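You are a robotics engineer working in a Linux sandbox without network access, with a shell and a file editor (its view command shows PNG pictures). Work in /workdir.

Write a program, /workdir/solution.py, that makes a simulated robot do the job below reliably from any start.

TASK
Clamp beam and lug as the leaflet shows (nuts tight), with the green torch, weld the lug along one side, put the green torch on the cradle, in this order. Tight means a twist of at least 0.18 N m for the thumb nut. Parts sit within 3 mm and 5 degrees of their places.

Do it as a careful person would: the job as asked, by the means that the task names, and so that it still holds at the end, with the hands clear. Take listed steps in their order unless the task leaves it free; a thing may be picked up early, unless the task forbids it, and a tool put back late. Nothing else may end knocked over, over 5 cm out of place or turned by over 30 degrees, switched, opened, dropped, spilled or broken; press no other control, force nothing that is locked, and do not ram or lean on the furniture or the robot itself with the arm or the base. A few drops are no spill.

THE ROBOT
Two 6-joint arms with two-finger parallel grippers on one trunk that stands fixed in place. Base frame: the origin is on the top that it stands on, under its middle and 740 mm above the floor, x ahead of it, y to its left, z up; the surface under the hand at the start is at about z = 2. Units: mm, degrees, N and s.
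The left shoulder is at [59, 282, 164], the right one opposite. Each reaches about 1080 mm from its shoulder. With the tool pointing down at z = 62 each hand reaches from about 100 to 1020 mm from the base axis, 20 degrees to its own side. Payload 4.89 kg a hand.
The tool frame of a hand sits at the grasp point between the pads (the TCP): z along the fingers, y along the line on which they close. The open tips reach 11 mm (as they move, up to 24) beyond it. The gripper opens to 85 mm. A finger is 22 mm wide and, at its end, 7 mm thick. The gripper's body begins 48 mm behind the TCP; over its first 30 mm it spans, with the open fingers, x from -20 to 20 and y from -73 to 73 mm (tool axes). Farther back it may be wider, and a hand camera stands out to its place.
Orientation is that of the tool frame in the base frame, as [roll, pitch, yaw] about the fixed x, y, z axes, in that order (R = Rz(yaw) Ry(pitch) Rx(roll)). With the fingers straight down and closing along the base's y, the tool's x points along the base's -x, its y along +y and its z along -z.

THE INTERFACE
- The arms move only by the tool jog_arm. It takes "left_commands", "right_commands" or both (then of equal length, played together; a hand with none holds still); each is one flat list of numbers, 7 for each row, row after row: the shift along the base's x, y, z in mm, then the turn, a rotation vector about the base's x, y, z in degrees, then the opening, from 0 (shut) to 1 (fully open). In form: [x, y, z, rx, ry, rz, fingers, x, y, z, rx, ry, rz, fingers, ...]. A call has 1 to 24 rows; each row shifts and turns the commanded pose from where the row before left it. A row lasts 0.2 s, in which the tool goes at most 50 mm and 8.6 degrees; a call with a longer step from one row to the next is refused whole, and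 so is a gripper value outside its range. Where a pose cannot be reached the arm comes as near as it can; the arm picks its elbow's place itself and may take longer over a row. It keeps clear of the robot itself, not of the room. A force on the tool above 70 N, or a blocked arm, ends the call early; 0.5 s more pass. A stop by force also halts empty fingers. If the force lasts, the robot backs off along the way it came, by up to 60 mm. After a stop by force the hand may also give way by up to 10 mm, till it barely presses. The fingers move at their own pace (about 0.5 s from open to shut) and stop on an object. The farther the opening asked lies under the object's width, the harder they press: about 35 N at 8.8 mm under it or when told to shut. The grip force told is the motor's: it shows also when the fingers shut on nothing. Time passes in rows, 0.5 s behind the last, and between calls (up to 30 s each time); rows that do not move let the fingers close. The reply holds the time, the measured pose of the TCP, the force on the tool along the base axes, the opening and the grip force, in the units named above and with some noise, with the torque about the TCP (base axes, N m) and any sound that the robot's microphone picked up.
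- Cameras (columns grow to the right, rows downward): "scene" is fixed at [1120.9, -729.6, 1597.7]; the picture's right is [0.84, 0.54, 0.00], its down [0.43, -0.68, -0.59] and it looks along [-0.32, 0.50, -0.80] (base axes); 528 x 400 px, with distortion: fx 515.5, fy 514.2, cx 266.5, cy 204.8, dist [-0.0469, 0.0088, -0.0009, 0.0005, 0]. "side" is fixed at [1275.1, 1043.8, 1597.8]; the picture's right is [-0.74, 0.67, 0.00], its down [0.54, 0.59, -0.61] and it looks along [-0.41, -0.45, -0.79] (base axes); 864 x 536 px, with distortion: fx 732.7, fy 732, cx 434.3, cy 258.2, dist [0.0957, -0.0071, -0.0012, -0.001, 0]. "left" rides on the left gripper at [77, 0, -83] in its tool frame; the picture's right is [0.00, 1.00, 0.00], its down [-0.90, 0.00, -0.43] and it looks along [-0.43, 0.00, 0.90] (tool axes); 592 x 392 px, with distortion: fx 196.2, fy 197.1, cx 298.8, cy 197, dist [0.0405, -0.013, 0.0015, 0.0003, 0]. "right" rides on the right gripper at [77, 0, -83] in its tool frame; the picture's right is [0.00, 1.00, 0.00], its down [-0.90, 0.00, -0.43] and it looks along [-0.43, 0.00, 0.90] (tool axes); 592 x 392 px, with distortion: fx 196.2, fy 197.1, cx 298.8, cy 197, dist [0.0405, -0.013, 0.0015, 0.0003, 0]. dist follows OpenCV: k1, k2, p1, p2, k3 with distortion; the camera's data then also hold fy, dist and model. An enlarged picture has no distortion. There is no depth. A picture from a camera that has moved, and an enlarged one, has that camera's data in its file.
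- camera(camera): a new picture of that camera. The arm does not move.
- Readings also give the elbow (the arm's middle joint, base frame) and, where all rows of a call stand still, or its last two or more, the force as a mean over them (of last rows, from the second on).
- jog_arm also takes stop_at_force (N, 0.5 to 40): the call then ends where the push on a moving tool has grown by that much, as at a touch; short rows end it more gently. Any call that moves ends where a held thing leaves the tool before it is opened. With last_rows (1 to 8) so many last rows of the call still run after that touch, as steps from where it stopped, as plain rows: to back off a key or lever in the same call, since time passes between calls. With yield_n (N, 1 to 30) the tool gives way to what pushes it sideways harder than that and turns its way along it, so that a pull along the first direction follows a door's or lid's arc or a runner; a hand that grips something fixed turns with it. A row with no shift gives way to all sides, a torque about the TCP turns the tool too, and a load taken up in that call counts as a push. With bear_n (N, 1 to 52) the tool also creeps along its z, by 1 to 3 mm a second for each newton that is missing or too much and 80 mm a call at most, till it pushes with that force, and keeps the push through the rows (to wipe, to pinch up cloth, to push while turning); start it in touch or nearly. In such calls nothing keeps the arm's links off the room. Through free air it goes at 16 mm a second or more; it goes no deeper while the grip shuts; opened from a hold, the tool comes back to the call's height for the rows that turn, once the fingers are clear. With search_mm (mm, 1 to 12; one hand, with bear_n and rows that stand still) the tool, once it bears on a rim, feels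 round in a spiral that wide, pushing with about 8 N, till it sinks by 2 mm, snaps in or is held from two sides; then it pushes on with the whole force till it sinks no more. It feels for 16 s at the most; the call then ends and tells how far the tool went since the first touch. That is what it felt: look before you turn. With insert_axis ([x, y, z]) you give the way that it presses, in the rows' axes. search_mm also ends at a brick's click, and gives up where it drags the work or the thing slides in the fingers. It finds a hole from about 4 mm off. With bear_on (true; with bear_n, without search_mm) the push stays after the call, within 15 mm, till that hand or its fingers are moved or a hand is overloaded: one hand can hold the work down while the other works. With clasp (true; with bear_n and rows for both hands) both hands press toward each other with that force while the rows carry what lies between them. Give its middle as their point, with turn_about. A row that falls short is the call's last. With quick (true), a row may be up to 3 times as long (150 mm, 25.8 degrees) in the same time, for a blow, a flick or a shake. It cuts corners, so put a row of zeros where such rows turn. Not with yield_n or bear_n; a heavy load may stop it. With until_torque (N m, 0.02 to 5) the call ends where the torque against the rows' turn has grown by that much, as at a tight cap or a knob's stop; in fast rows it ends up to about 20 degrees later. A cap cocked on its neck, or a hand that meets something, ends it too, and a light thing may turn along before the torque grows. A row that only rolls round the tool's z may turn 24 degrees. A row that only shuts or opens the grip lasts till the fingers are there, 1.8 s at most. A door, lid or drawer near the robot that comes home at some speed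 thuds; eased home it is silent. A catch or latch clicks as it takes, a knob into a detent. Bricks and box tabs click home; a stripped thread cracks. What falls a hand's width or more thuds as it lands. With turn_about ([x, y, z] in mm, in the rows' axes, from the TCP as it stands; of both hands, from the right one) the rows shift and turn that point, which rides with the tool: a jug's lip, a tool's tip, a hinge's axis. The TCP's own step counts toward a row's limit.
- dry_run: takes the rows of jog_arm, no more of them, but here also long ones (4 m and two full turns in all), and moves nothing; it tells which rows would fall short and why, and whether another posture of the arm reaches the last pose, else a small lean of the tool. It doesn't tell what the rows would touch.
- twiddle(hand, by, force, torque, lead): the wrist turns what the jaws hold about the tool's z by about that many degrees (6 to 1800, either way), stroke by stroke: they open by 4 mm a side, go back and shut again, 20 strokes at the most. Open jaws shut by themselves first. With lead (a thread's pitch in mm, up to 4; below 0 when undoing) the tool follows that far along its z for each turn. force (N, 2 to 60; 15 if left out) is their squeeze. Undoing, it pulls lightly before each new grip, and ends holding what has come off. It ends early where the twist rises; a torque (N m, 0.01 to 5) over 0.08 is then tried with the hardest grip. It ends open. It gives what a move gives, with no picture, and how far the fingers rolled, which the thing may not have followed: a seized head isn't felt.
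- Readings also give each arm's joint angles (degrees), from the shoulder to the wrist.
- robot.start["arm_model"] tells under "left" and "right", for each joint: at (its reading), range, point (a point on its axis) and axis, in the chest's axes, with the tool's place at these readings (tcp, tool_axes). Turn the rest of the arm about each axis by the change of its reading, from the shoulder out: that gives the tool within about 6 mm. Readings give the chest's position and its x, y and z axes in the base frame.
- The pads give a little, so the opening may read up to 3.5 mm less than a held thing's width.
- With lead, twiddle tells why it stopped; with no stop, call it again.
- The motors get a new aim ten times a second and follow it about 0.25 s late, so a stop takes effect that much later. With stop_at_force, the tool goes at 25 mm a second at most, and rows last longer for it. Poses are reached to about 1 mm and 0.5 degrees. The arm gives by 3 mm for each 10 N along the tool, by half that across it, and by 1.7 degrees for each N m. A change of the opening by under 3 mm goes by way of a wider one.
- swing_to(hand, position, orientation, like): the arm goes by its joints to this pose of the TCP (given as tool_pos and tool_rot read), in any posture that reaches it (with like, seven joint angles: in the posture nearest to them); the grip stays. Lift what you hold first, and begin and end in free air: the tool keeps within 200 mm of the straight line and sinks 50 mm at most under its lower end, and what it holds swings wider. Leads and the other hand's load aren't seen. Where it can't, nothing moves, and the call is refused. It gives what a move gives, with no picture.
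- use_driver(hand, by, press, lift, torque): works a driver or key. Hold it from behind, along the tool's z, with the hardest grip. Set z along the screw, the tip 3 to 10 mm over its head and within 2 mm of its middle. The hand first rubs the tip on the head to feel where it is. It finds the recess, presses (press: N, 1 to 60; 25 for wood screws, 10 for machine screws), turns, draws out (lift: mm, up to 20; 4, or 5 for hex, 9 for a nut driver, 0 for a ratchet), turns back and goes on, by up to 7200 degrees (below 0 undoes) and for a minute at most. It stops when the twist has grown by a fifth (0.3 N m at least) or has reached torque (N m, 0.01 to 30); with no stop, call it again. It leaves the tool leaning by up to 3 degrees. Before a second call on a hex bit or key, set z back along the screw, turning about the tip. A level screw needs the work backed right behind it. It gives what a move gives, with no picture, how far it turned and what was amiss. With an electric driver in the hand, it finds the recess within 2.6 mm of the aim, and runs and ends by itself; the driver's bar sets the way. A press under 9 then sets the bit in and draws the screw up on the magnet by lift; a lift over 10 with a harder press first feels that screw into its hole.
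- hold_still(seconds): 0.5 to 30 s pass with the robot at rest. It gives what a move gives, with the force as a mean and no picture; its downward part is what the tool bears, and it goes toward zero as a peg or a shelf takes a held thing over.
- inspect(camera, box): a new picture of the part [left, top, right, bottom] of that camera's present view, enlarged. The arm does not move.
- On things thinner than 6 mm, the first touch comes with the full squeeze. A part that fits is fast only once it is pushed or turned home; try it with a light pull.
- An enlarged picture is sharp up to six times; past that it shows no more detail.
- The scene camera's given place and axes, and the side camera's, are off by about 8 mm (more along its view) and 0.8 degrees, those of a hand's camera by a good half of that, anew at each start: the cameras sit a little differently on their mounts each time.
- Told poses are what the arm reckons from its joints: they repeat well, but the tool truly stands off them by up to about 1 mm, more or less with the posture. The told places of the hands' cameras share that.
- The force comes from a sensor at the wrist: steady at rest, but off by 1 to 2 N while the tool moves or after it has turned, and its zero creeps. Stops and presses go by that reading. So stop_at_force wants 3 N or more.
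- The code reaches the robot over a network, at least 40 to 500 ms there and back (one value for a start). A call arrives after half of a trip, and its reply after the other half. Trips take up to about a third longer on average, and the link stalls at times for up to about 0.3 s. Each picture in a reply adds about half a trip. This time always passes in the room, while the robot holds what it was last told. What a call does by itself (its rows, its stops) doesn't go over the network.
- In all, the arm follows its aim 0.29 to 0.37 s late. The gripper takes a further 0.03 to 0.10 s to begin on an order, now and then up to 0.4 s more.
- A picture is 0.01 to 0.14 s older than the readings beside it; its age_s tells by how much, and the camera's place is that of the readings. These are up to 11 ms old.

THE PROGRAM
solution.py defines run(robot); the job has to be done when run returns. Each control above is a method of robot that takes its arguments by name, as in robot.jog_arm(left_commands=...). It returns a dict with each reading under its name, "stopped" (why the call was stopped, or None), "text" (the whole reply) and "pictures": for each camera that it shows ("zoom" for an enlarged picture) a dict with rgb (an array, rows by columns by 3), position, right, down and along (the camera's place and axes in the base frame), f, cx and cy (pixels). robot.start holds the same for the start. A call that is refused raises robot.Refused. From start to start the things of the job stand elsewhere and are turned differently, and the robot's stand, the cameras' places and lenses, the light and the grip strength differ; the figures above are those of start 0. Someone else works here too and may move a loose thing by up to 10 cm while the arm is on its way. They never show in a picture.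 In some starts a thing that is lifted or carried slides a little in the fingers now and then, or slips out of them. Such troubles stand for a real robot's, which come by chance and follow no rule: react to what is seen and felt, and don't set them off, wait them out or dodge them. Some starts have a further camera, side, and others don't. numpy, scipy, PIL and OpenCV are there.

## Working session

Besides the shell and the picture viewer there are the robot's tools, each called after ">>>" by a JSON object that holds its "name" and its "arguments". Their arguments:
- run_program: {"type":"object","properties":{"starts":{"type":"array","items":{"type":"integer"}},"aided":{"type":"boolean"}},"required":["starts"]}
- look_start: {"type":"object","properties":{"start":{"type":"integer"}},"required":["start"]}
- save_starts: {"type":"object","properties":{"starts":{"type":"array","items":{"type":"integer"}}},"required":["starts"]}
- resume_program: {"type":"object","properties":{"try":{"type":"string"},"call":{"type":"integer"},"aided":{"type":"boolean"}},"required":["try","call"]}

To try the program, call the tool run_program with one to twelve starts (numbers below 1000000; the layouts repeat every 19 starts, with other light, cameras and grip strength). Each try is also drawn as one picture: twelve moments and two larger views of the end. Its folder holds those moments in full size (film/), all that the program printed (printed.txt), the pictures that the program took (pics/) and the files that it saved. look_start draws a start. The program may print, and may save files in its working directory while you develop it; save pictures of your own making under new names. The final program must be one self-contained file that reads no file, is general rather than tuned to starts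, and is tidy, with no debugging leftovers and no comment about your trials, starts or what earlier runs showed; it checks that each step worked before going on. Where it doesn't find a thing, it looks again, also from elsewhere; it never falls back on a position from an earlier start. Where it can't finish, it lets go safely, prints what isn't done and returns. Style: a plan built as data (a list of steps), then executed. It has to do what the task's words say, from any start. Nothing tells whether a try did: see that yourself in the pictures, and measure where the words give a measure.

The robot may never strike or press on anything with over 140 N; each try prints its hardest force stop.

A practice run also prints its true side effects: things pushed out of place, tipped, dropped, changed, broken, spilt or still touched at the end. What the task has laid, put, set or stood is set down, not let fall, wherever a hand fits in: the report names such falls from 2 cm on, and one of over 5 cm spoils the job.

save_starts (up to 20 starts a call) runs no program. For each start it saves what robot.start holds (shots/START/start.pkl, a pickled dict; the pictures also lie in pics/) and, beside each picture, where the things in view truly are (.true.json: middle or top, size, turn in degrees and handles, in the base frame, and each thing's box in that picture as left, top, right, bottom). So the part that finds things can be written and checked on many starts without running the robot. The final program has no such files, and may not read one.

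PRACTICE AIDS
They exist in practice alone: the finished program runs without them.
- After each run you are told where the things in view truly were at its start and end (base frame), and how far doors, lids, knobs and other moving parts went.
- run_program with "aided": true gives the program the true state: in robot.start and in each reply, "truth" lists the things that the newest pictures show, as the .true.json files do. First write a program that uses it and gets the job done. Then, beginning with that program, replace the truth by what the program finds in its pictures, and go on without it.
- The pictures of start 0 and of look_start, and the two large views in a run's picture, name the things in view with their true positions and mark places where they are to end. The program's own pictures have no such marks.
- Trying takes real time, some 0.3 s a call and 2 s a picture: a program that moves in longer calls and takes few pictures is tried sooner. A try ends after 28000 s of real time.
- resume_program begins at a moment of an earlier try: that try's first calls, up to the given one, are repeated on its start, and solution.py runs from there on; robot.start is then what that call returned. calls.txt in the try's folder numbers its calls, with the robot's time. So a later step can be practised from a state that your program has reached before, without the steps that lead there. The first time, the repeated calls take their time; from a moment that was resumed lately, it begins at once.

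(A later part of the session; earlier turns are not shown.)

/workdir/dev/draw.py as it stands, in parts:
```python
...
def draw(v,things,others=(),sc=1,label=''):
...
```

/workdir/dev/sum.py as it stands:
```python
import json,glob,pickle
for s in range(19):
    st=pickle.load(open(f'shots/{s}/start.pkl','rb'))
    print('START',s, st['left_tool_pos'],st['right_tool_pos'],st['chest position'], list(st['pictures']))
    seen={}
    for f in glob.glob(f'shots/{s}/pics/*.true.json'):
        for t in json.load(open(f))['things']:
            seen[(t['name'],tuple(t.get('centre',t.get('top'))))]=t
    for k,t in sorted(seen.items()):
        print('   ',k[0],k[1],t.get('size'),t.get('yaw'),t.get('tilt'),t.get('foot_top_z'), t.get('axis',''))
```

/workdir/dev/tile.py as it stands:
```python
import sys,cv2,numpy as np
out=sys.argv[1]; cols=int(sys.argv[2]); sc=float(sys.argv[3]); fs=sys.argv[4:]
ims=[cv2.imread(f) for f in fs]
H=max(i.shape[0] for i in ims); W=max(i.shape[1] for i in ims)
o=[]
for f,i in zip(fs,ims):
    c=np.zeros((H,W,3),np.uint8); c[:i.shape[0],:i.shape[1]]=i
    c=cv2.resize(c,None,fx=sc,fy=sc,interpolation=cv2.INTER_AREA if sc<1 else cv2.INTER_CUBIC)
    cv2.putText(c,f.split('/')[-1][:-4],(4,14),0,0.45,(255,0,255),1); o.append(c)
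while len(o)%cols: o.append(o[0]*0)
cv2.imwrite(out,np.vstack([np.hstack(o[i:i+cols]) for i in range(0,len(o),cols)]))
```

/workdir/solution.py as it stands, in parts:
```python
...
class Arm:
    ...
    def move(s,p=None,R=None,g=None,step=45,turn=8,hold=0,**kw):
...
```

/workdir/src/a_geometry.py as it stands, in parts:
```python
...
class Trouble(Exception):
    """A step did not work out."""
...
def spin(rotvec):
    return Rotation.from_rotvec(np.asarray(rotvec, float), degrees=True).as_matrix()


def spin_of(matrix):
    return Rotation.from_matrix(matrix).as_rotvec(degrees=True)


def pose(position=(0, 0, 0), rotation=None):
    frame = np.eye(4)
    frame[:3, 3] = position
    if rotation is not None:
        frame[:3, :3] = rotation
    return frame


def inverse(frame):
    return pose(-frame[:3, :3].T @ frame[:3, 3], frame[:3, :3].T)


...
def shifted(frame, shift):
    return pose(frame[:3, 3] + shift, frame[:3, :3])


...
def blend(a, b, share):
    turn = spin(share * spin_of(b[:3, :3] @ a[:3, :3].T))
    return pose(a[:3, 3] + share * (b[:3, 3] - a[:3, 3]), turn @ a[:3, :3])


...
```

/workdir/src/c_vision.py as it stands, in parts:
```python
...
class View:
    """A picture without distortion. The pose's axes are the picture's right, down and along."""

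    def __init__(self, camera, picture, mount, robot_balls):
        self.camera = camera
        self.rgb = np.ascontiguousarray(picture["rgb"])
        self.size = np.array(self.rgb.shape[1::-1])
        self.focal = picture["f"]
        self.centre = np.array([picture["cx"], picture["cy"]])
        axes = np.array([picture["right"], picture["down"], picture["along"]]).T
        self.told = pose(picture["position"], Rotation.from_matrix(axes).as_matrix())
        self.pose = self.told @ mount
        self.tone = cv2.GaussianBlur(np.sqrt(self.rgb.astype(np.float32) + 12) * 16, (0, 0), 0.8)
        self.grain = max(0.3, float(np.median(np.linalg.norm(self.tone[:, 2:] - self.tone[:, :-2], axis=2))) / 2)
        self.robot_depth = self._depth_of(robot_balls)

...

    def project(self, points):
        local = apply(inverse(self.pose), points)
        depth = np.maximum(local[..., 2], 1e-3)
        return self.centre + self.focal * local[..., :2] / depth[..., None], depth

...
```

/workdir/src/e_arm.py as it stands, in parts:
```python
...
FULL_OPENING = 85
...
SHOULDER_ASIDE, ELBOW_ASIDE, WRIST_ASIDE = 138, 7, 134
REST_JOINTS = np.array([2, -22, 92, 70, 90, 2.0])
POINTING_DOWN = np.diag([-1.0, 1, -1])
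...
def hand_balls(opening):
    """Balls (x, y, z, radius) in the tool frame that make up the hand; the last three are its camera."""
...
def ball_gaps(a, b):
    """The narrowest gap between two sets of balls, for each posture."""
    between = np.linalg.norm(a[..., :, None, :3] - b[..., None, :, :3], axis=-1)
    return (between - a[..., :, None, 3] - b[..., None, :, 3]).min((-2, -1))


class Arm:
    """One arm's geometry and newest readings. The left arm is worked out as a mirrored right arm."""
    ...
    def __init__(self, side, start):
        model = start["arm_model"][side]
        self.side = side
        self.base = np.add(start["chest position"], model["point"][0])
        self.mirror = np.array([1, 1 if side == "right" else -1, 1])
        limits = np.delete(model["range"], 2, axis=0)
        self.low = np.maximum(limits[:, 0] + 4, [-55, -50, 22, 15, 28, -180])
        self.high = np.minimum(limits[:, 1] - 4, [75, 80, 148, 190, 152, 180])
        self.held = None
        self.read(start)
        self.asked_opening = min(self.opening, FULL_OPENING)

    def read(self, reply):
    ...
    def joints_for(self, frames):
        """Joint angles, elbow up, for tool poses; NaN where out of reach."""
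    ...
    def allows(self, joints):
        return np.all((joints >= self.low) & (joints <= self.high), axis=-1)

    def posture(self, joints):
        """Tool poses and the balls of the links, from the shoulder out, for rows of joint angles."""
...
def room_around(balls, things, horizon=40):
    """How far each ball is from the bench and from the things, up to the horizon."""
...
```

View /workdir/dev/m0.png

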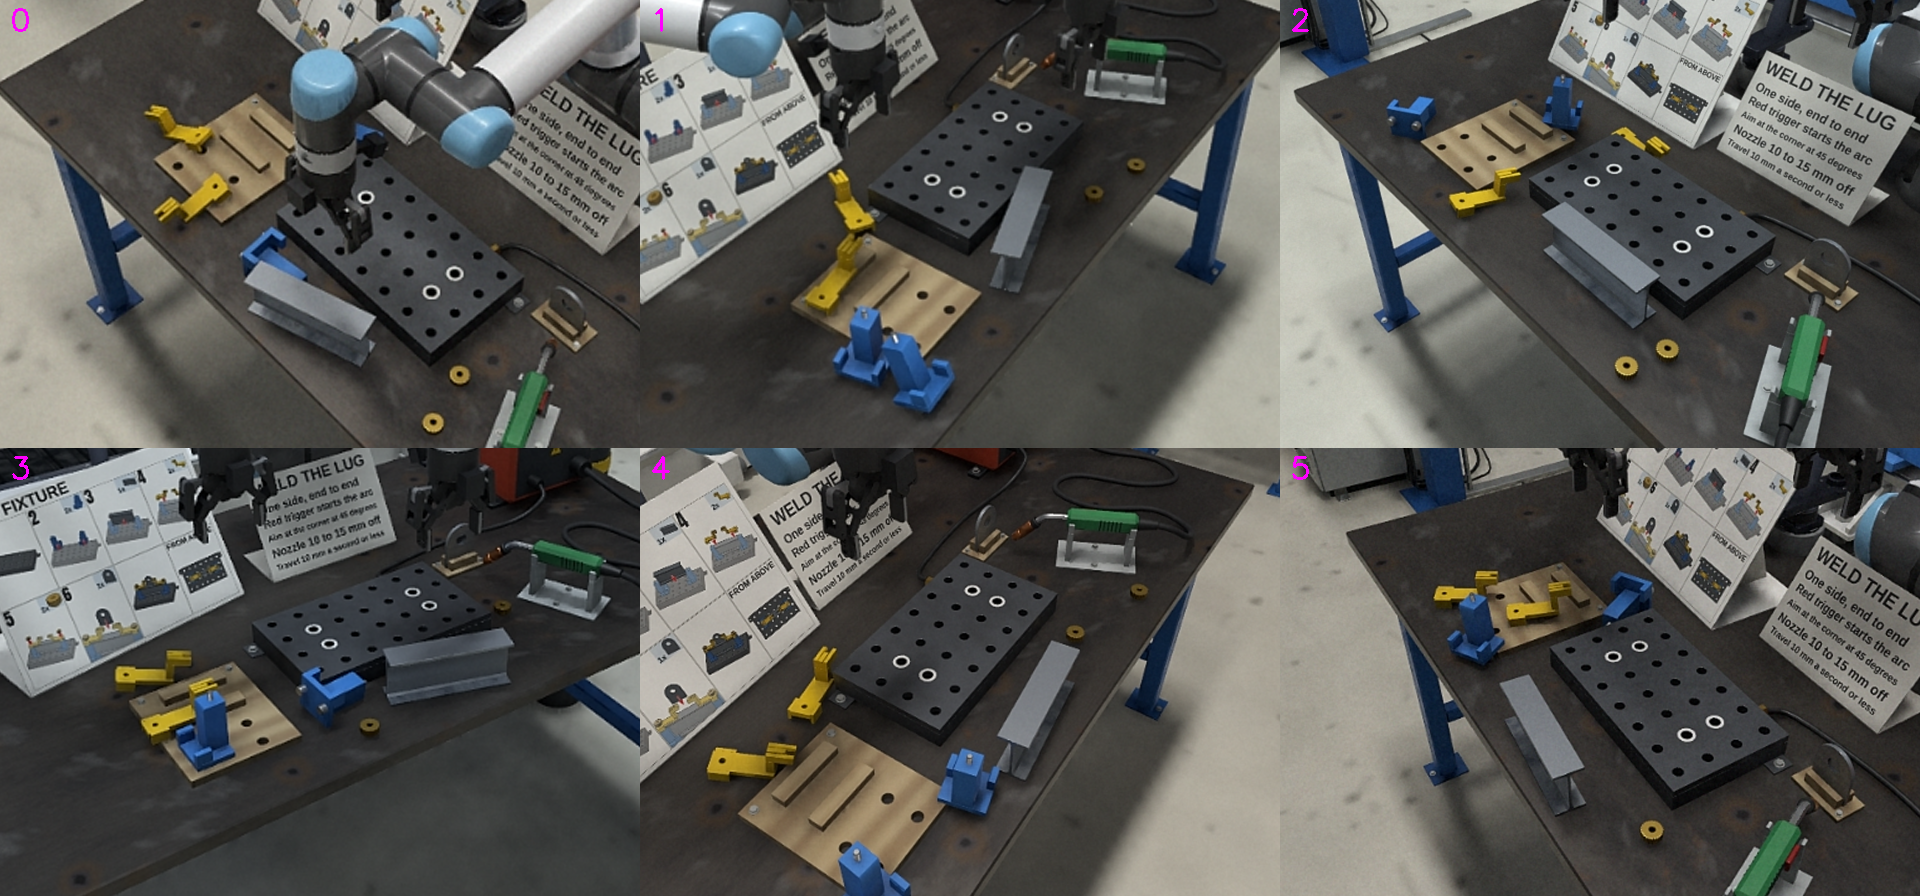

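```bash
cd /workdir && python dev/tile.py dev/t.png 3 1 runs/003_start2/pics/0{07,08,09,10,11,12,13,14,15}_zoom.png; python dev/sum.py > dev/layouts.txt; grep -E "START|shoe|strap|beam|nut|leaflet" dev/layouts.txt | awk '{$1=$1};1' | sed -e 's/\[60.0, 68.0, 116.0\]//; s/\[114.0, 41.0, 58.0\]//; s/\[200.0, 46.0, 80.0\]//; s/\[29.0, 29.0, 17.0\]//; s/\[420.0, 193.0, 265.0\]//; s/\.0//g' | cut -c1-80
```

```text
START 0 [653.6, 281.7, 272] [384.8, 53, 355.6] [0.1, 0, 163.9] ['scene', 'right'
beam shoe (377, 31, 30)  -69 90 [0, 60]
beam shoe (649, 154, 30)  -83 90 [0, 60]
forked strap (589, -181, 30)  104 23 [-19, 79]
forked strap (667, -41, 30)  172 23 [-19, 79]
leaflet (214, -113, 133)  87 0 [0, 265]
narrow beam (673, 254, 40)  107 0 [0, 80]
thumb nut (572, 469, 9)  76 0 [0, 17]
thumb nut (655, 498, 9)  -53 0 [0, 17]
START 1 [653.7, 281.8, 272.4] [474.2, -22.2, 282.1] [-0, -0, 164.1] ['scene', 'r
beam shoe (596, -191, 59)  103 4 [-1, 119]
beam shoe (675, -179, 54)  -176 20 [-10, 119]
forked strap (376, 45, 24)  -29 10 [-14, 62]
forked strap (474, -102, 47)  -83 0 [18, 76]
leaflet (173, -66, 133)  85 0 [0, 265]
narrow beam (644, 142, 40)  108 0 [0, 80]
thumb nut (683, 303, 9)  -129 0 [0, 17]
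thumb nut (707, 404, 9)  6 0 [0, 17]
START 2 [288.4, 260.9, 323.7] [474.6, -12.5, 320.6] [0.1, -0, 164] ['scene', 'ri
beam shoe (409, -149, 59)  39 3 [-1, 120]
beam shoe (619, -331, 30)  -148 90 [0, 60]
forked strap (365, 12, 24)  -88 10 [-14, 62]
forked strap (652, -63, 24)  -12 10 [-14, 62]
leaflet (187, -142, 133)  90 0 [0, 265]
narrow beam (632, 192, 40)  90 0 [0, 80]
thumb nut (650, 351, 9)  -50 0 [0, 17]
thumb nut (711, 336, 9)  136 0 [0, 17]
START 3 [653.4, 281.5, 272.4] [475.4, 12.5, 286.7] [0, -0.1, 164] ['scene', 'rig
beam shoe (610, -119, 61)  90 0 [3, 119]
beam shoe (614, 105, 33)  -160 92 [-3, 69]
forked strap (395, -105, 24)  -113 10 [-14, 62]
forked strap (539, -123, 47)  -92 0 [18, 76]
leaflet (197, -92, 133)  101 0 [0, 265]
narrow beam (669, 273, 40)  -107 0 [0, 80]
thumb nut (554, 479, 9)  109 0 [0, 17]
thumb nut (695, 109, 9)  125 0 [0, 17]
START 4 [282.4, 266.7, 331.8] [474.1, 14, 316.4] [0.1, -0, 164] ['scene', 'right
beam shoe (659, -260, 61)  174 0 [3, 119]
beam shoe (671, -70, 60)  -74 4 [-1, 120]
forked strap (374, -47, 24)  -72 10 [-14, 62]
forked strap (396, -198, 24)  -148 10 [-14, 62]
leaflet (184, -143, 133)  91 0 [0, 265]
narrow beam (686, 89, 40)  97 0 [0, 80]
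thumb nut (648, 283, 9)  -74 0 [0, 17]
thumb nut (693, 439, 9)  23 0 [0, 17]
START 5 [265.4, 283.6, 314.1] [473.6, 28.6, 252] [0.2, -0, 164] ['scene', 'right
beam shoe (421, 27, 30)  -152 90 [0, 60]
beam shoe (681, -14, 59)  -151 4 [-1, 120]
forked strap (552, -32, 47)  -23 4 [14, 80]
forked strap (635, -152, 33)  -32 0 [4, 62]
leaflet (205, -67, 133)  88 0 [0, 265]
narrow beam (697, 254, 40)  -96 0 [0, 80]
thumb nut (637, 446, 9)  -50 0 [0, 17]
thumb nut (713, 578, 9)  -36 0 [0, 17]
START 6 [653.5, 282.2, 272.1] [387.9, 25, 351.1] [0.1, -0.1, 164.1] ['scene', 'r
beam shoe (680, 28, 59)  -150 4 [-1, 119]
beam shoe (687, -134, 59)  136 3 [-1, 119]
forked strap (403, 1, 24)  84 10 [-14, 62]
forked strap (544, -111, 47)  -168 0 [18, 76]
leaflet (196, -66, 133)  95 0 [0, 265]
narrow beam (641, 244, 40)  94 0 [0, 80]
thumb nut (563, 451, 9)  12 0 [0, 17]
thumb nut (660, 481, 9)  -175 0 [0, 17]
START 7 [653.1, 282.4, 272] [387.1, 24.8, 357] [0.1, -0.1, 164] ['scene', 'right
beam shoe (397, -168, 30)  -76 90 [0, 60]
beam shoe (610, -84, 61)  90 0 [3, 119]
forked strap (356, 257, 24)  -88 10 [-14, 62]
forked strap (470, -94, 47)  90 1 [18, 77]
leaflet (180, -118, 133)  92 0 [0, 265]
narrow beam (663, 68, 40)  86 0 [0, 80]
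thumb nut (459, 480, 9)  17 0 [0, 17]
thumb nut (642, 347, 9)  116 0 [0, 17]
START 8 [653.5, 281.4, 272.3] [388.5, 1.1, 344.7] [-0, 0, 164.1] ['scene', 'righ
beam shoe (628, 98, 30)  -83 90 [0, 60]
beam shoe (683, -189, 30)  75 90 [0, 60]
forked strap (302, 342, 24)  -23 10 [-14, 62]
forked strap (564, -200, 23)  -126 102 [-8, 55]
leaflet (215, -102, 133)  91 0 [0, 265]
narrow beam (660, 259, 40)  103 0 [0, 80]
thumb nut (677, 416, 9)  48 0 [0, 17]
thumb nut (701, 526, 9)  -162 0 [0, 17]
START 9 [653.4, 281.9, 271.6] [474.4, 16.1, 260.1] [0.2, -0.1, 164] ['scene', 'r
beam shoe (591, -198, 59)  136 3 [-1, 119]
beam shoe (652, 33, 59)  -84 6 [-2, 120]
forked strap (423, -90, 32)  179 3 [0, 65]
forked strap (702, -94, 24)  103 10 [-14, 62]
leaflet (198, -45, 133)  79 0 [0, 265]
narrow beam (668, 291, 40)  70 0 [0, 80]
thumb nut (508, 476, 9)  -123 0 [0, 17]
thumb nut (584, 451, 9)  63 0 [0, 17]
START 10 [653, 281.9, 271.9] [472.9, 38.3, 300.1] [0.2, 0, 164.1] ['scene', 'rig
beam shoe (610, -34, 61)  90 0 [3, 119]
beam shoe (693, -154, 30)  -91 90 [0, 60]
forked strap (351, 118, 24)  -101 10 [-14, 62]
forked strap (380, -101, 24)  -114 10 [-14, 62]
leaflet (184, -66, 133)  90 0 [0, 265]
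narrow beam (673, 171, 40)  125 0 [0, 80]
thumb nut (443, 624, 9)  -73 0 [0, 17]
thumb nut (474, 474, 9)  139 0 [0, 17]
START 11 [283.7, 265.2, 271.8] [553.3, -92.4, 303] [-0, -0, 163.9] ['scene', 'ri
beam shoe (575, -301, 59)  132 3 [-1, 119]
beam shoe (610, -134, 61)  90 0 [3, 119]
forked strap (413, -164, 29)  89 25 [-16, 74]
forked strap (685, -240, 24)  89 10 [-14, 62]
leaflet (274, -161, 133)  94 0 [0, 265]
narrow beam (671, 19, 40)  96 0 [0, 80]
thumb nut (608, 376, 9)  38 0 [0, 17]
thumb nut (650, 172, 9)  24 0 [0, 17]
START 12 [376.5, 288.7, 259.7] [556.1, -76.2, 286.1] [0.1, -0.1, 163.9] ['scene'
beam shoe (600, -355, 30)  83 90 [0, 60]
beam shoe (636, -48, 30)  44 90 [0, 60]
forked strap (377, -90, 24)  -134 10 [-14, 62]
forked strap (383, -202, 24)  -76 10 [-14, 62]
leaflet (217, -201, 133)  90 0 [0, 265]
narrow beam (647, 173, 40)  -80 0 [0, 80]
thumb nut (642, 352, 9)  -123 0 [0, 17]
thumb nut (702, 350, 9)  10 0 [0, 17]
START 13 [653.5, 281.9, 272] [561.1, -15.3, 252.7] [-0.1, -0.1, 164.1] ['scene',
beam shoe (703, 12, 30)  118 90 [0, 60]
beam shoe (731, -278, 30)  146 90 [0, 60]
forked strap (404, -115, 24)  122 10 [-14, 62]
forked strap (686, -132, 24)  -88 10 [-14, 62]
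leaflet (210, -99, 133)  82 0 [0, 265]
narrow beam (679, 244, 40)  -77 0 [0, 80]
thumb nut (381, 581, 9)  -38 0 [0, 17]
thumb nut (627, 399, 9)  -77 0 [0, 17]
START 14 [268.2, 281.1, 336.2] [470.8, 58.4, 264.3] [-0.1, 0.1, 164] ['scene', '
beam shoe (673, -78, 41)  153 75 [-3, 85]
beam shoe (692, -17, 59)  107 3 [0, 119]
forked strap (388, -17, 24)  113 10 [-14, 62]
forked strap (528, -27, 47)  -9 0 [18, 76]
leaflet (208, -101, 133)  88 0 [0, 265]
narrow beam (657, 252, 40)  98 0 [0, 80]
thumb nut (617, 464, 9)  -177 0 [0, 17]
thumb nut (657, 105, 9)  157 0 [0, 17]
START 15 [263.4, 285.5, 440.9] [388.4, 2, 359.9] [-0.1, -0.1, 163.9] ['scene', '
beam shoe (615, -190, 59)  131 3 [-1, 120]
beam shoe (640, 121, 30)  -73 90 [0, 60]
forked strap (387, -138, 17)  134 93 [-9, 44]
forked strap (535, -44, 47)  90 0 [18, 76]
leaflet (191, -100, 133)  91 0 [0, 265]
narrow beam (673, 266, 40)  102 0 [0, 80]
thumb nut (584, 476, 9)  85 0 [0, 17]
thumb nut (690, 457, 9)  83 0 [0, 17]
START 16 [653.4, 282.1, 272] [471.4, 55.7, 287.8] [0, -0.1, 163.9] ['scene', 'ri
beam shoe (641, -176, 44)  66 71 [-4, 91]
beam shoe (678, -107, 59)  170 5 [-1, 119]
forked strap (353, 181, 24)  -116 10 [-14, 62]
forked strap (370, -31, 24)  42 10 [-14, 62]
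leaflet (190, -93, 133)  90 0 [0, 265]
narrow beam (684, 160, 40)  103 0 [0, 80]
thumb nut (638, 381, 9)  12 0 [0, 17]
thumb nut (653, 463, 9)  138 0 [0, 17]
START 17 [274.2, 275.2, 327.2] [386.7, 36.5, 341.9] [0, 0.1, 164] ['scene', 'rig
beam shoe (610, -84, 61)  90 0 [3, 119]
beam shoe (723, -21, 30)  178 90 [0, 60]
forked strap (389, -153, 24)  69 10 [-14, 62]
forked strap (693, -148, 24)  -104 10 [-14, 62]
leaflet (189, -130, 133)  96 0 [0, 265]
narrow beam (684, 197, 40)  110 0 [0, 80]
thumb nut (462, 500, 9)  179 0 [0, 17]
thumb nut (659, 354, 9)  34 0 [0, 17]
START 18 [278.4, 271, 343.8] [474, -9.4, 338.8] [0, -0.1, 164] ['scene', 'right'
beam shoe (691, -93, 55)  -97 39 [-9, 119]
beam shoe (696, -166, 59)  -146 3 [-1, 119]
forked strap (368, -36, 24)  -39 10 [-14, 62]
forked strap (535, -44, 47)  90 0 [18, 76]
leaflet (173, -60, 133)  90 0 [0, 265]
narrow beam (645, 125, 40)  83 0 [0, 80]
thumb nut (596, 508, 9)  -114 0 [0, 17]
thumb nut (660, 417, 9)  177 0 [0, 17]
```

View /workdir/dev/t.png

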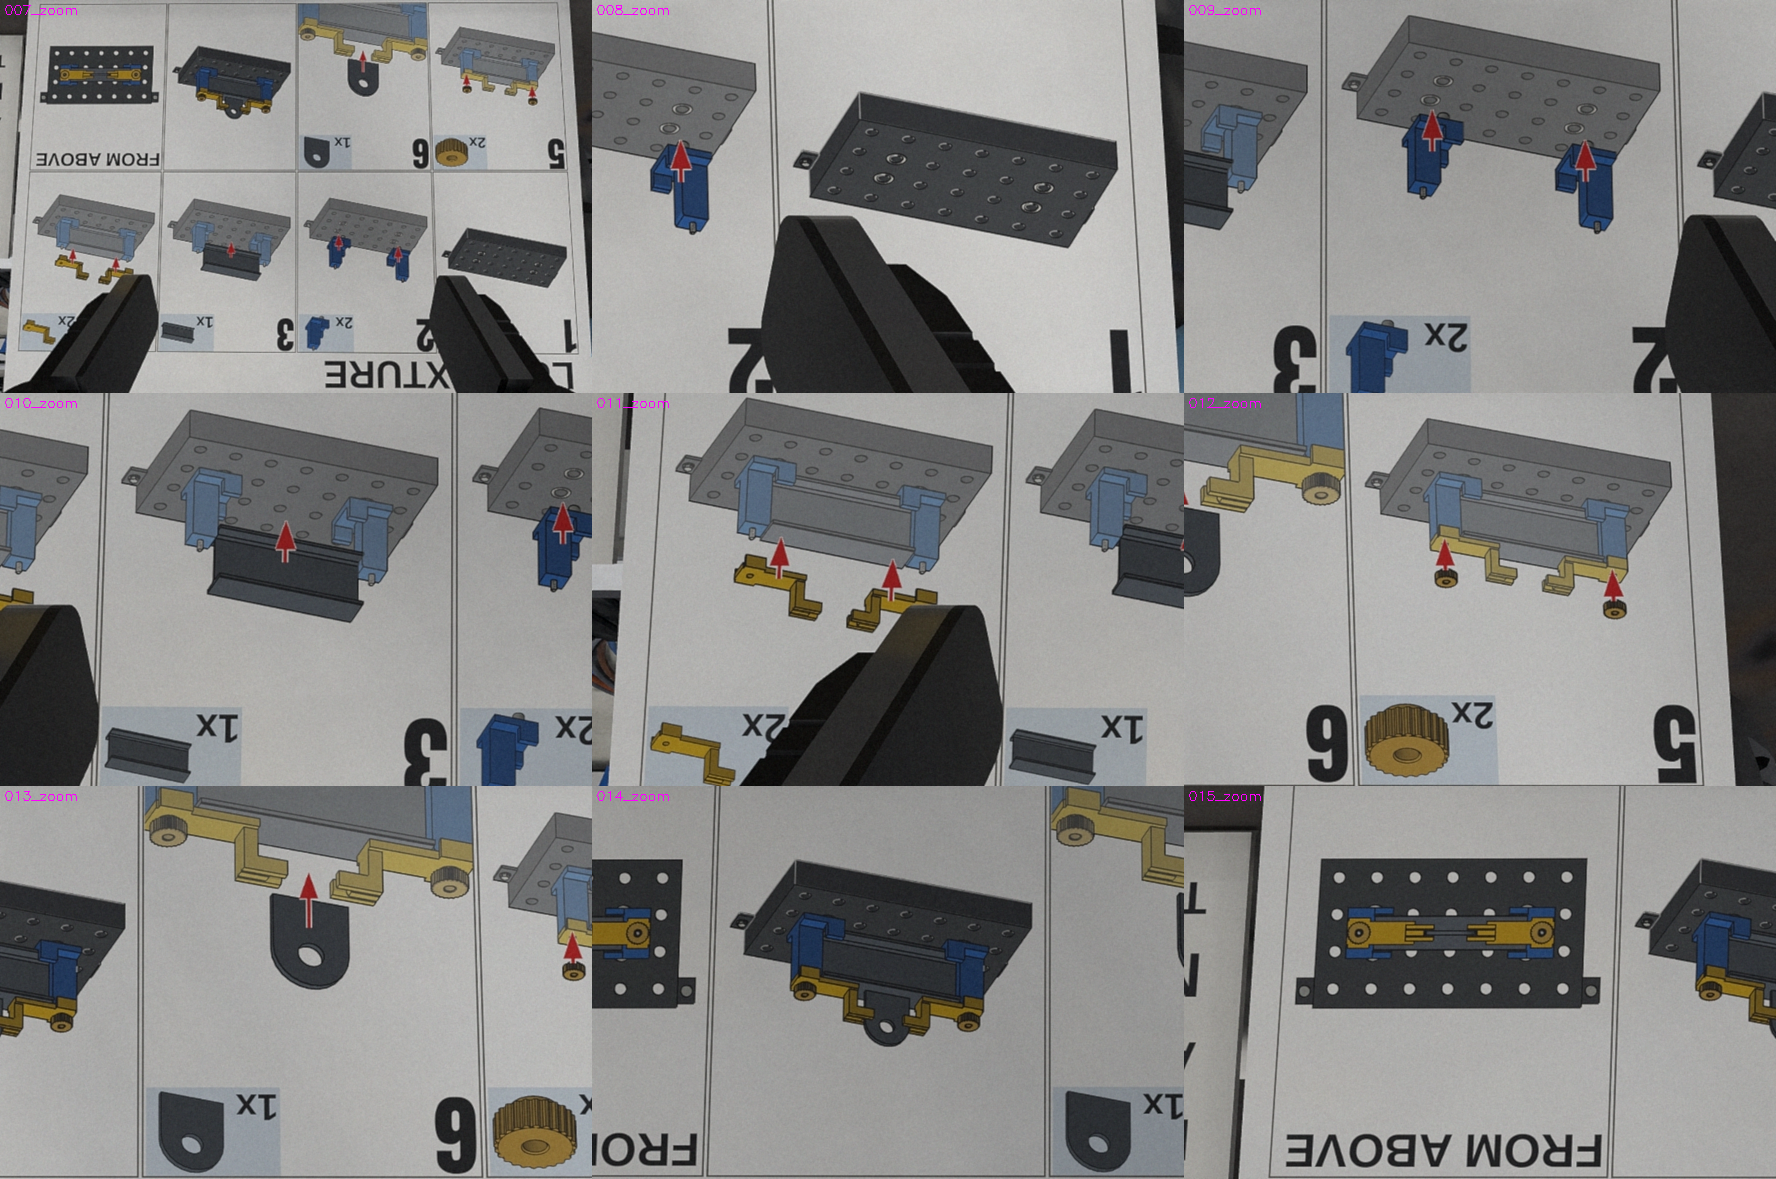

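```bash
cd /workdir && cat runs/002_start0/calls.txt | head -20; for f in runs/002_start0/pics/00[1-6]_zoom.json runs/004_start15/pics/0{05,06,07,08}_zoom.json; do [ -f $f ] && python - "$f" <<'E'
import json,sys,cv2
j=json.load(open(sys.argv[1])); print(sys.argv[1],cv2.imread(sys.argv[1][:-4]+'png').shape,{k:v for k,v in j.items() if k not in('right','down','along')})
E
done; python - <<'E'
import pickle,numpy as np
for s in range(19):
    st=pickle.load(open(f'/workdir/shots/{s}/start.pkl','rb'))
    print(s,[(c,p['rgb'].shape[:2],round(p['f']),p['position'].round().tolist() if c[0]=='s' else p.get('dist',[0])[0],p.get('model')) for c,p in st['pictures'].items() if c!='right'])
E
```

```text
1 0.3 s inspect
2 1.1 s inspect
3 1.7 s inspect
4 2.4 s inspect
5 3.1 s inspect
6 3.8 s inspect
runs/002_start0/pics/001_zoom.json (399, 528, 3) {'position': [1120.9, -729.6, 1597.7], 'f': 1453.4, 'cx': 623.2, 'cy': 127.2, 'age_s': 0.114}
runs/002_start0/pics/002_zoom.json (538, 864, 3) {'position': [1275.1, 1043.8, 1597.8], 'f': 3031.8, 'cx': -106.0, 'cy': 364.3, 'age_s': 0.099}
runs/002_start0/pics/003_zoom.json (393, 592, 3) {'position': [307.9, 53.2, 438.1], 'f': 494.7, 'cx': 488.8, 'cy': 515.6, 'age_s': 0.111}
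runs/002_start0/pics/004_zoom.json (399, 528, 3) {'position': [1120.9, -729.6, 1597.7], 'f': 1277.6, 'cx': 280.2, 'cy': 86.4, 'age_s': 0.119}
runs/002_start0/pics/005_zoom.json (538, 864, 3) {'position': [1275.1, 1043.8, 1597.8], 'f': 2637.9, 'cx': 53.0, 'cy': -114.2, 'age_s': 0.096}
runs/002_start0/pics/006_zoom.json (538, 864, 3) {'position': [1275.1, 1043.8, 1597.8], 'f': 2189.0, 'cx': 623.2, 'cy': 233.4, 'age_s': 0.114}
runs/004_start15/pics/006_zoom.json (393, 592, 3) {'position': [370.7, 139.6, 301.4], 'f': 495.8, 'cx': 296.1, 'cy': 196.5, 'age_s': 0.051}
0 [('scene', (400, 528), 516, [1121.0, -730.0, 1598.0], 'radial'), ('left', (392, 592), 196, np.float64(0.0405), 'radial'), ('side', (536, 864), 733, [1275.0, 1044.0, 1598.0], 'radial')]
1 [('scene', (400, 528), 404, [706.0, -558.0, 830.0], 'radial'), ('left', (392, 592), 196, np.float64(0.0405), 'radial'), ('side', (536, 864), 733, [1292.0, -957.0, 1304.0], 'radial')]
2 [('scene', (400, 528), 355, [949.0, -498.0, 909.0], 'radial'), ('left', (392, 592), 196, np.float64(0.0405), 'radial'), ('side', (536, 864), 670, [1116.0, 708.0, 788.0], 'radial')]
3 [('scene', (400, 528), 417, [1053.0, -477.0, 717.0], 'radial'), ('left', (392, 592), 196, np.float64(0.0405), 'radial'), ('side', (536, 864), 733, [1809.0, -616.0, 1117.0], 'radial')]
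4 [('scene', (400, 528), 429, [819.0, 823.0, 887.0], 'radial'), ('left', (392, 592), 196, np.float64(0.0405), 'radial'), ('side', (536, 864), 560, [963.0, -520.0, 847.0], 'radial')]
5 [('scene', (400, 528), 407, [1062.0, -384.0, 798.0], 'radial'), ('left', (392, 592), 196, np.float64(0.0405), 'radial'), ('side', (536, 864), 604, [987.0, 910.0, 806.0], 'radial')]
6 [('scene', (400, 528), 451, [807.0, 1021.0, 769.0], 'radial'), ('left', (392, 592), 196, np.float64(0.0405), 'radial'), ('side', (536, 864), 596, [719.0, -560.0, 769.0], 'radial')]
7 [('scene', (400, 528), 516, [1140.0, -633.0, 1096.0], 'radial'), ('left', (392, 592), 196, np.float64(0.0405), 'radial'), ('side', (536, 864), 733, [981.0, 838.0, 1299.0], 'radial')]
8 [('scene', (400, 528), 377, [1043.0, -399.0, 826.0], 'radial'), ('left', (392, 592), 196, np.float64(0.0405), 'radial'), ('side', (536, 864), 733, [1386.0, -858.0, 1310.0], 'radial')]
9 [('scene', (400, 528), 516, [1233.0, -690.0, 931.0], 'radial'), ('left', (392, 592), 196, np.float64(0.0405), 'radial'), ('side', (536, 864), 733, [912.0, -1194.0, 1153.0], 'radial')]
10 [('scene', (400, 528), 516, [1353.0, -636.0, 934.0], 'radial'), ('left', (392, 592), 196, np.float64(0.0405), 'radial'), ('side', (536, 864), 731, [1001.0, 991.0, 742.0], 'radial')]
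11 [('scene', (400, 528), 423, [1005.0, 739.0, 788.0], 'radial'), ('left', (392, 592), 196, np.float64(0.0405), 'radial'), ('side', (536, 864), 542, [1007.0, -504.0, 788.0], 'radial')]
12 [('scene', (400, 528), 421, [1144.0, 674.0, 820.0], 'radial'), ('left', (392, 592), 196, np.float64(0.0405), 'radial'), ('side', (536, 864), 733, [1122.0, -889.0, 996.0], 'radial')]
13 [('scene', (400, 528), 516, [1225.0, -791.0, 895.0], 'radial'), ('left', (392, 592), 196, np.float64(0.0405), 'radial'), ('side', (536, 864), 628, [148.0, 846.0, 708.0], 'radial')]
14 [('scene', (400, 528), 416, [1076.0, -493.0, 749.0], 'radial'), ('left', (392, 592), 196, np.float64(0.0405), 'radial'), ('side', (536, 864), 733, [1421.0, -1015.0, 1163.0], 'radial')]
15 [('scene', (400, 528), 408, [972.0, 726.0, 1035.0], 'radial'), ('left', (392, 592), 196, np.float64(0.0405), 'radial'), ('side', (536, 864), 596, [1036.0, -495.0, 818.0], 'radial')]
16 [('scene', (400, 528), 516, [1044.0, -872.0, 882.0], 'radial'), ('left', (392, 592), 196, np.float64(0.0405), 'radial'), ('side', (536, 864), 667, [944.0, 1020.0, 704.0], 'radial')]
17 [('scene', (400, 528), 398, [1075.0, -389.0, 842.0], 'radial'), ('left', (392, 592), 196, np.float64(0.0405), 'radial'), ('side', (536, 864), 660, [973.0, 918.0, 740.0], 'radial')]
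18 [('scene', (400, 528), 406, [964.0, 722.0, 1004.0], 'radial'), ('left', (392, 592), 196, np.float64(0.0405), 'radial'), ('side', (536, 864), 485, [969.0, -359.0, 928.0], 'radial')]
```

```bash
cd /workdir && python - <<'E'
import re
s=open('src/c_vision.py').read()
old=s[s.index("    def __init__(self, camera, picture, mount, robot_balls):"):s.index("    def project(self, points):")]
new='''    def __init__(self, camera, picture, robot_balls):
        self.camera = camera
        self.rgb = np.ascontiguousarray(picture["rgb"])
        self.size = np.array(self.rgb.shape[1::-1])
        self.focal = picture["f"]
        self.centre = np.array([picture["cx"], picture["cy"]])
        axes = np.array([picture["right"], picture["down"], picture["along"]]).T
        self.pose = self.told = pose(picture["position"], Rotation.from_matrix(axes).as_matrix())
        self.tone = cv2.GaussianBlur(np.sqrt(self.rgb.astype(np.float32) + 12) * 16, (0, 0), 0.8)
        self.grain = max(0.3, float(np.median(np.linalg.norm(self.tone[:, 2:] - self.tone[:, :-2], axis=2))) / 2)
        self.robot_balls = robot_balls
        self.robot_depth = None

    def mounted(self, mount):
        """Corrects the told pose, and notes for every fourth pixel how far away the robot is in the way."""
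        self.pose = self.told @ mount
        columns, rows = np.meshgrid(*[np.arange(1.5, size + 2, 4) for size in self.size])
        rays = self.rays(np.dstack([columns, rows]))
        self.robot_depth = np.full(rows.shape, np.inf)
        for ball in self.robot_balls:
            to = ball[:3] - self.pose[:3, 3]
            if np.linalg.norm(to) > ball[3] + 20:
                ahead = rays @ to
                hit = (ahead > 0) & (to @ to - ahead ** 2 < (ball[3] + 1.5) ** 2)
                self.robot_depth[hit] = np.minimum(self.robot_depth[hit], ahead[hit])
        return self

'''
s=s.replace(old,new)
open('src/c_vision.py','w').write(s)
s=open('src/e_arm.py').read()
s=s.replace("REST_JOINTS = np.array([2, -22, 92, 70, 90, 2.0])","REST_JOINTS = np.array([2, -34, 101, 77, 90, 2.0])")
s=s.replace("        self.held = None\n","        self.held = self.grip = None\n")
open('src/e_arm.py','w').write(s)
E
cat > src/f_rig.py <<'E'


# ---------------------------------------------------------------- the robot, and what it knows of the bench

ROW_SHIFT, ROW_TURN, ROW_SECONDS, ROWS_IN_CALL = 45, 7.5, 0.2, 24
TRAVEL_ROOM = 22


def calls_along(frames, pace):
    """Cuts a way into calls that start and end gently. Each is a list of shifts and turns."""
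    lengths = [max(gap(a, b) / np.array([ROW_SHIFT, ROW_TURN])) / pace + 1e-9 for a, b in zip(frames, frames[1:])]
    marks = np.cumsum([0, *lengths])
    calls = int(np.ceil(marks[-1] / (ROWS_IN_CALL - 2)))
    count = int(np.ceil(marks[-1] / calls)) + 2
    speeds = np.tile([min(k + 1, count - k, 3) for k in range(count)], calls)
    places = np.interp(np.cumsum([0, *speeds]) / speeds.sum() * marks[-1], marks, np.arange(len(marks)))
    before = np.minimum(places.astype(int), len(frames) - 2)
    stops = [blend(frames[k], frames[k + 1], place - k) for k, place in zip(before, places)]
    rows = [[*(b[:3, 3] - a[:3, 3]), *spin_of(b[:3, :3] @ a[:3, :3].T)] for a, b in zip(stops, stops[1:])]
    return [rows[k:k + count] for k in range(0, len(rows), count)]


def filled_in(postures):
    """The postures with others in between, a finger's width apart."""
    legs = [np.linspace(a, b, int(np.max(np.abs(b - a) / [1, 1, 1.5, 3, 3, 6])) + 2)[1:]
            for a, b in zip(postures, postures[1:])]
    return np.vstack([postures[0], *legs])


class Rig:
    """Moves the arms round the known things, and takes pictures."""

    def __init__(self, robot):
        self.robot = robot
        self.arms = {side: Arm(side, robot.start) for side in ("left", "right")}
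        self.finders = {camera: View(camera, picture, []) for camera, picture in robot.start["pictures"].items()}
        self.eyes = {side: inverse(arm.pose) @ self.finders[side].told for side, arm in self.arms.items()}
        self.mounts = {camera: np.eye(4) for camera in self.finders}
        self.things = {}
        self.fitted = []

    def other(self, arm):
        return self.arms["left" if arm.side == "right" else "right"]

    def all_but(self, *things):
        return [thing for thing in self.things.values() if thing not in things]

    def call(self, control, **arguments):
        reply = getattr(self.robot, control)(**arguments)
        for arm in self.arms.values():
            arm.read(reply)
            if arm.held:
                arm.held.pose = arm.pose @ arm.grip
        return reply

    # ------------------------------------------------------------ pictures

    def robot_balls(self):
        return np.vstack([arm.balls()[0] for arm in self.arms.values()])

    def finder(self, camera):
        """The camera's whole field as it stands now, without a new picture."""
        view = self.finders[camera]
        if camera in self.arms:
            view.told = self.arms[camera].pose @ self.eyes[camera]
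        view.robot_balls = self.robot_balls()
        return view.mounted(self.mounts[camera])

    def look(self, camera, point=None, radius=0):
        """A picture of what lies within the radius of a point, or of the camera's whole field."""
        finder = self.finder(camera)
        middle = half = finder.size / 2
        if point is not None:
            around = finder.project(point + radius * np.vstack([finder.pose[:3, 1], -finder.pose[:3, 1]]))[0]
            half = half * np.clip(np.ptp(around[:, 1]) / finder.size[1], 1 / 6, 1)
            middle = np.clip(around.mean(0), half, finder.size - half)
        reply = self.robot.inspect(camera=camera, box=np.append(middle - half, middle + half).round(1).tolist())
        return View(camera, reply["pictures"]["zoom"], finder.robot_balls).mounted(self.mounts[camera])

    # ------------------------------------------------------------ room

    def room(self, arm, joints, opening=None, held=None, ignored=()):
        """The least room round an arm's links, round its hand and round a held thing, for each posture."""
        balls = arm.balls(joints, opening, held)
        hand_end = Arm.LINK_BALLS + len(hand_balls(0))
        room = room_around(balls, self.all_but(*ignored, arm.held))
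        bulky = balls[:, balls[0, :, 3] > 10]
        to_other = ball_gaps(bulky, self.other(arm).balls())
        to_itself = ball_gaps(balls[:, hand_end - 3:hand_end], balls[:, :Arm.LINK_BALLS - 5])
        links = np.min([room[:, Arm.SHOULDER_BALLS:Arm.LINK_BALLS].min(1), to_other - 10, to_itself + 10], axis=0)
        return np.array([links, room[:, Arm.LINK_BALLS:hand_end].min(1), room[:, hand_end:].min(1, initial=40)])

    def way_to(self, arm, goal):
        """Postures that lead from where the arm stands to the goal posture, clear of everything known."""
        held = arm.held.at(arm.grip) if arm.held else None
        start = arm.joints
        needed = np.minimum(self.room(arm, [start, goal], held=held) - 1, TRAVEL_ROOM)
        ends = arm.posture([start, goal])[0]
        top = ends[:, 2, 3].max()
        rng = np.random.default_rng(0)
        detours = [np.empty((0, 6))]
        for height in top + np.array([0, 40, 80, 130, 200, 280]):
            raised = arm.joints_for([shifted(end, (height - end[2, 3]) * Z) for end in ends])
            detours += [raised[:1], raised[1:], raised]
        for spread in np.repeat([8, 16, 28], 15):
            shares = np.sort(rng.uniform(size=(2, 1)), axis=0)
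            middles = start + shares * (goal - start)
            middles[:, 1:5] += rng.uniform(0, 0.7) * (REST_JOINTS - middles)[:, 1:5]
            detours.append(middles + spread * rng.normal(size=6) * [0.5, 0.5, 0.5, 1, 1, 0])
        for detour in detours:
            if arm.allows(detour).all() and np.all(detour[:, 0] >= min(start[0], goal[0], 0) - 0.5):
                way = filled_in([start, *detour, goal])
                rising = 0.7 * np.arange(len(way))
                least = np.minimum(np.minimum(needed[:, :1] + rising, needed[:, 1:] + rising[::-1]), TRAVEL_ROOM)
                if all(np.all(self.room(arm, way[::n], held=held) >= least[:, ::n]) for n in (7, 1)):
                    return way
        raise Trouble(f"no clear way for the {arm.side} arm")

    # ------------------------------------------------------------ moves

    def jog(self, rows, **options):
        """Plays shifts and turns, given for each arm that is to move."""
        commands = {f"{arm.side}_commands": [round(float(value), 4) for row in own
                                             for value in (*row, arm.asked_opening / FULL_OPENING)]
                    for arm, own in rows.items()}
        return self.call("jog_arm", **commands, **options)

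    def follow(self, arm, frames, pace=1.0, **options):
        """Moves the tool through the poses. Tells why it was stopped, if it was."""
        for rows in calls_along([arm.pose, *frames], pace):
            stopped = self.jog({arm: rows}, **options)["stopped"]
            if stopped:
                return stopped
        return None

    def travel(self, arm, goal):
        """Goes through free air to a posture."""
        frames = arm.posture(self.way_to(arm, goal))[0]
        stopped = self.follow(arm, frames[1:], 0.7 if arm.held else 1.0)
        if stopped or gap(arm.pose, frames[-1])[0] > 8:
            raise Trouble(f"the {arm.side} arm did not arrive ({stopped})")

    def park(self, arm):
        if np.abs(arm.joints - REST_JOINTS).max() > 3:
            self.travel(arm, REST_JOINTS)
E
cat > dev/build.py <<'E'
"""build.py [tail.py ...]: concatenates src/*.py and the given dev tails into solution.py"""
import sys,glob
text=''.join(open(f).read() for f in sorted(glob.glob('/workdir/src/*.py')))
for f in sys.argv[1:]:
    text+='\n\n'+(open(f).read() if f.endswith('.py') else f+'\n')
open('/workdir/solution.py','w').write(text)
compile(text,'solution.py','exec')
print(len(text.split('\n')),'lines')
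E
cat > dev/load.py <<'E'
import pickle,time,glob,json,sys
for _f in sorted(glob.glob('/workdir/src/*.py')): exec(compile(open(_f).read(),_f,'exec'))
exec(open('/workdir/dev/draw.py').read())
class Fake:
    def __init__(s,start): s.start=start
def start_of(s): return pickle.load(open(f'/workdir/shots/{s}/start.pkl','rb'))
def truth_of(s):
    seen={}
    for f in glob.glob(f'/workdir/shots/{s%19}/pics/*.true.json'):
        for t in json.load(open(f))['things']: seen[(t['name'],tuple(t.get('centre',t.get('top'))))]=t
    return [t for k,t in sorted(seen.items())]
E
sed -i 's/v\.ray(/v.rays(/g' dev/draw.py
cat > dev/x1.py <<'E'
def tool(position, yaw, lean=(0,0,0)):
    return pose(position, spin(lean) @ spin(yaw * Z) @ POINTING_DOWN)
STATIONS = [("left", tool((520, 400, 280), -90, (25, 0, 0))), ("left", tool((520, 170, 280), 80, (12,0,0))), ("left", tool((640, 280, 280), 160)),
            ("right", tool((540, -20, 290), -90)), ("right", tool((560, -260, 290), 90)), ("right", tool((490, 70, 290), 90, (20, 0, 0))), ("right", tool((620, -20, 290), 120))]
E
cat > /tmp/a.py <<'E'
exec(open('/workdir/dev/load.py').read()); exec(open('/workdir/dev/x1.py').read())
rig=Rig(Fake(start_of(0)))
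for s,p in STATIONS: print(s,rig.arms[s].joints_for(p),rig.arms[s].allows(rig.arms[s].joints_for(p)))
print(rig.arms['left'].posture(REST_JOINTS)[0])
for s in range(19):
    rig=Rig(Fake(start_of(s)))
    t=time.time()
    o=[]
    for side in ('right','left'):
        a=rig.arms[side]; w=rig.way_to(a,REST_JOINTS); o+=[len(w),rig.room(a,w).min(1).round()]; a.joints=REST_JOINTS
    print(s,o,round(time.time()-t,2))
E
python /tmp/a.py
```

```text
left [[ -1.47  -3.36 106.64 103.96 114.99 -91.62]] [ True]
left [[ 19.02   6.21  93.01  95.25 101.34  99.42]] [ True]
left [[  0.59  12.7   85.59  98.29  90.   160.59]] [ True]
right [[ 27.43  16.43  79.36  95.79  90.   117.43]] [ True]
right [[  2.96   2.64  95.64  98.28  90.   -87.04]] [ True]
right [[ 30.37  12.84  88.78 112.05  72.84 -58.05]] [ True]
right [[ 24.31  25.54  66.71  92.25  90.   -95.69]] [ True]
[[[ -0.98   0.     0.17 318.95]
  [ -0.     1.    -0.01 276.88]
  [ -0.17  -0.01  -0.98 448.45]
  [  0.     0.     0.     1.  ]]]
0 [44, array([40., 40., 40.]), 50, array([40., 40., 40.])] 0.08
1 [45, array([40., 40., 40.]), 50, array([40., 40., 40.])] 0.11
2 [46, array([40., 40., 40.]), 12, array([40., 40., 40.])] 0.06
3 [48, array([40., 40., 40.]), 50, array([40., 40., 40.])] 0.09
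4 [48, array([40., 40., 40.]), 12, array([40., 40., 40.])] 0.04
5 [51, array([40., 40., 40.]), 15, array([40., 40., 40.])] 0.05
6 [41, array([40., 40., 40.]), 50, array([40., 40., 40.])] 0.05
7 [41, array([40., 40., 40.]), 50, array([40., 40., 40.])] 0.06
8 [39, array([40., 40., 40.]), 50, array([40., 40., 40.])] 0.05
9 [49, array([40., 40., 40.]), 50, array([40., 40., 40.])] 0.06
10 [51, array([40., 40., 40.]), 50, array([40., 40., 40.])] 0.06
11 [47, array([40., 40., 40.]), 18, array([40., 40., 40.])] 0.05
12 [49, array([40., 40., 40.]), 15, array([40., 40., 40.])] 0.04
13 [55, array([40., 40., 40.]), 50, array([40., 40., 40.])] 0.07
14 [53, array([40., 40., 40.]), 12, array([40., 40., 40.])] 0.05
15 [39, array([40., 40., 40.]), 6, array([40., 40., 40.])] 0.04
16 [53, array([40., 40., 40.]), 50, array([40., 40., 40.])] 0.07
17 [43, array([40., 40., 40.]), 13, array([40., 40., 40.])] 0.04
18 [46, array([40., 40., 40.]), 11, array([40., 40., 40.])] 0.03
```

```bash
cd /workdir && cat >> dev/x1.py <<'E'
def run(robot):
    import pickle
    rig = Rig(robot)
    log = []
    def keep(v):
        log.append(dict(camera=v.camera, balls=v.robot_balls, picture=dict(rgb=v.rgb, f=v.focal, cx=v.centre[0], cy=v.centre[1],
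            position=v.told[:3, 3], right=v.told[:3, 0], down=v.told[:3, 1], along=v.told[:3, 2])))
    for side in ("right", "left"):
        rig.park(rig.arms[side])
    for camera in rig.finders:
        if camera in rig.arms:
            keep(rig.look(camera))
        else:
            for y in (-90, 380):
                keep(rig.look(camera, np.array([450, y, 70]), 350))
    last = None
    for side, frame in STATIONS:
        arm = rig.arms[side]
        rig.park(rig.other(arm))
        rig.travel(arm, arm.joints_for(frame)[0])
        a = arm.pose
        rig.call("hold_still", seconds=0.5)
        print(side, np.round(gap(a, frame), 2), np.round(gap(a, arm.pose), 2), np.round(arm.pose[:3,3]-frame[:3,3],1))
        keep(rig.look(side))
    rig.park(arm)
    pickle.dump(dict(start=robot.start, log=log), open("survey.pkl", "wb"))
E
python dev/build.py dev/x1.py
```

```text
886 lines
```

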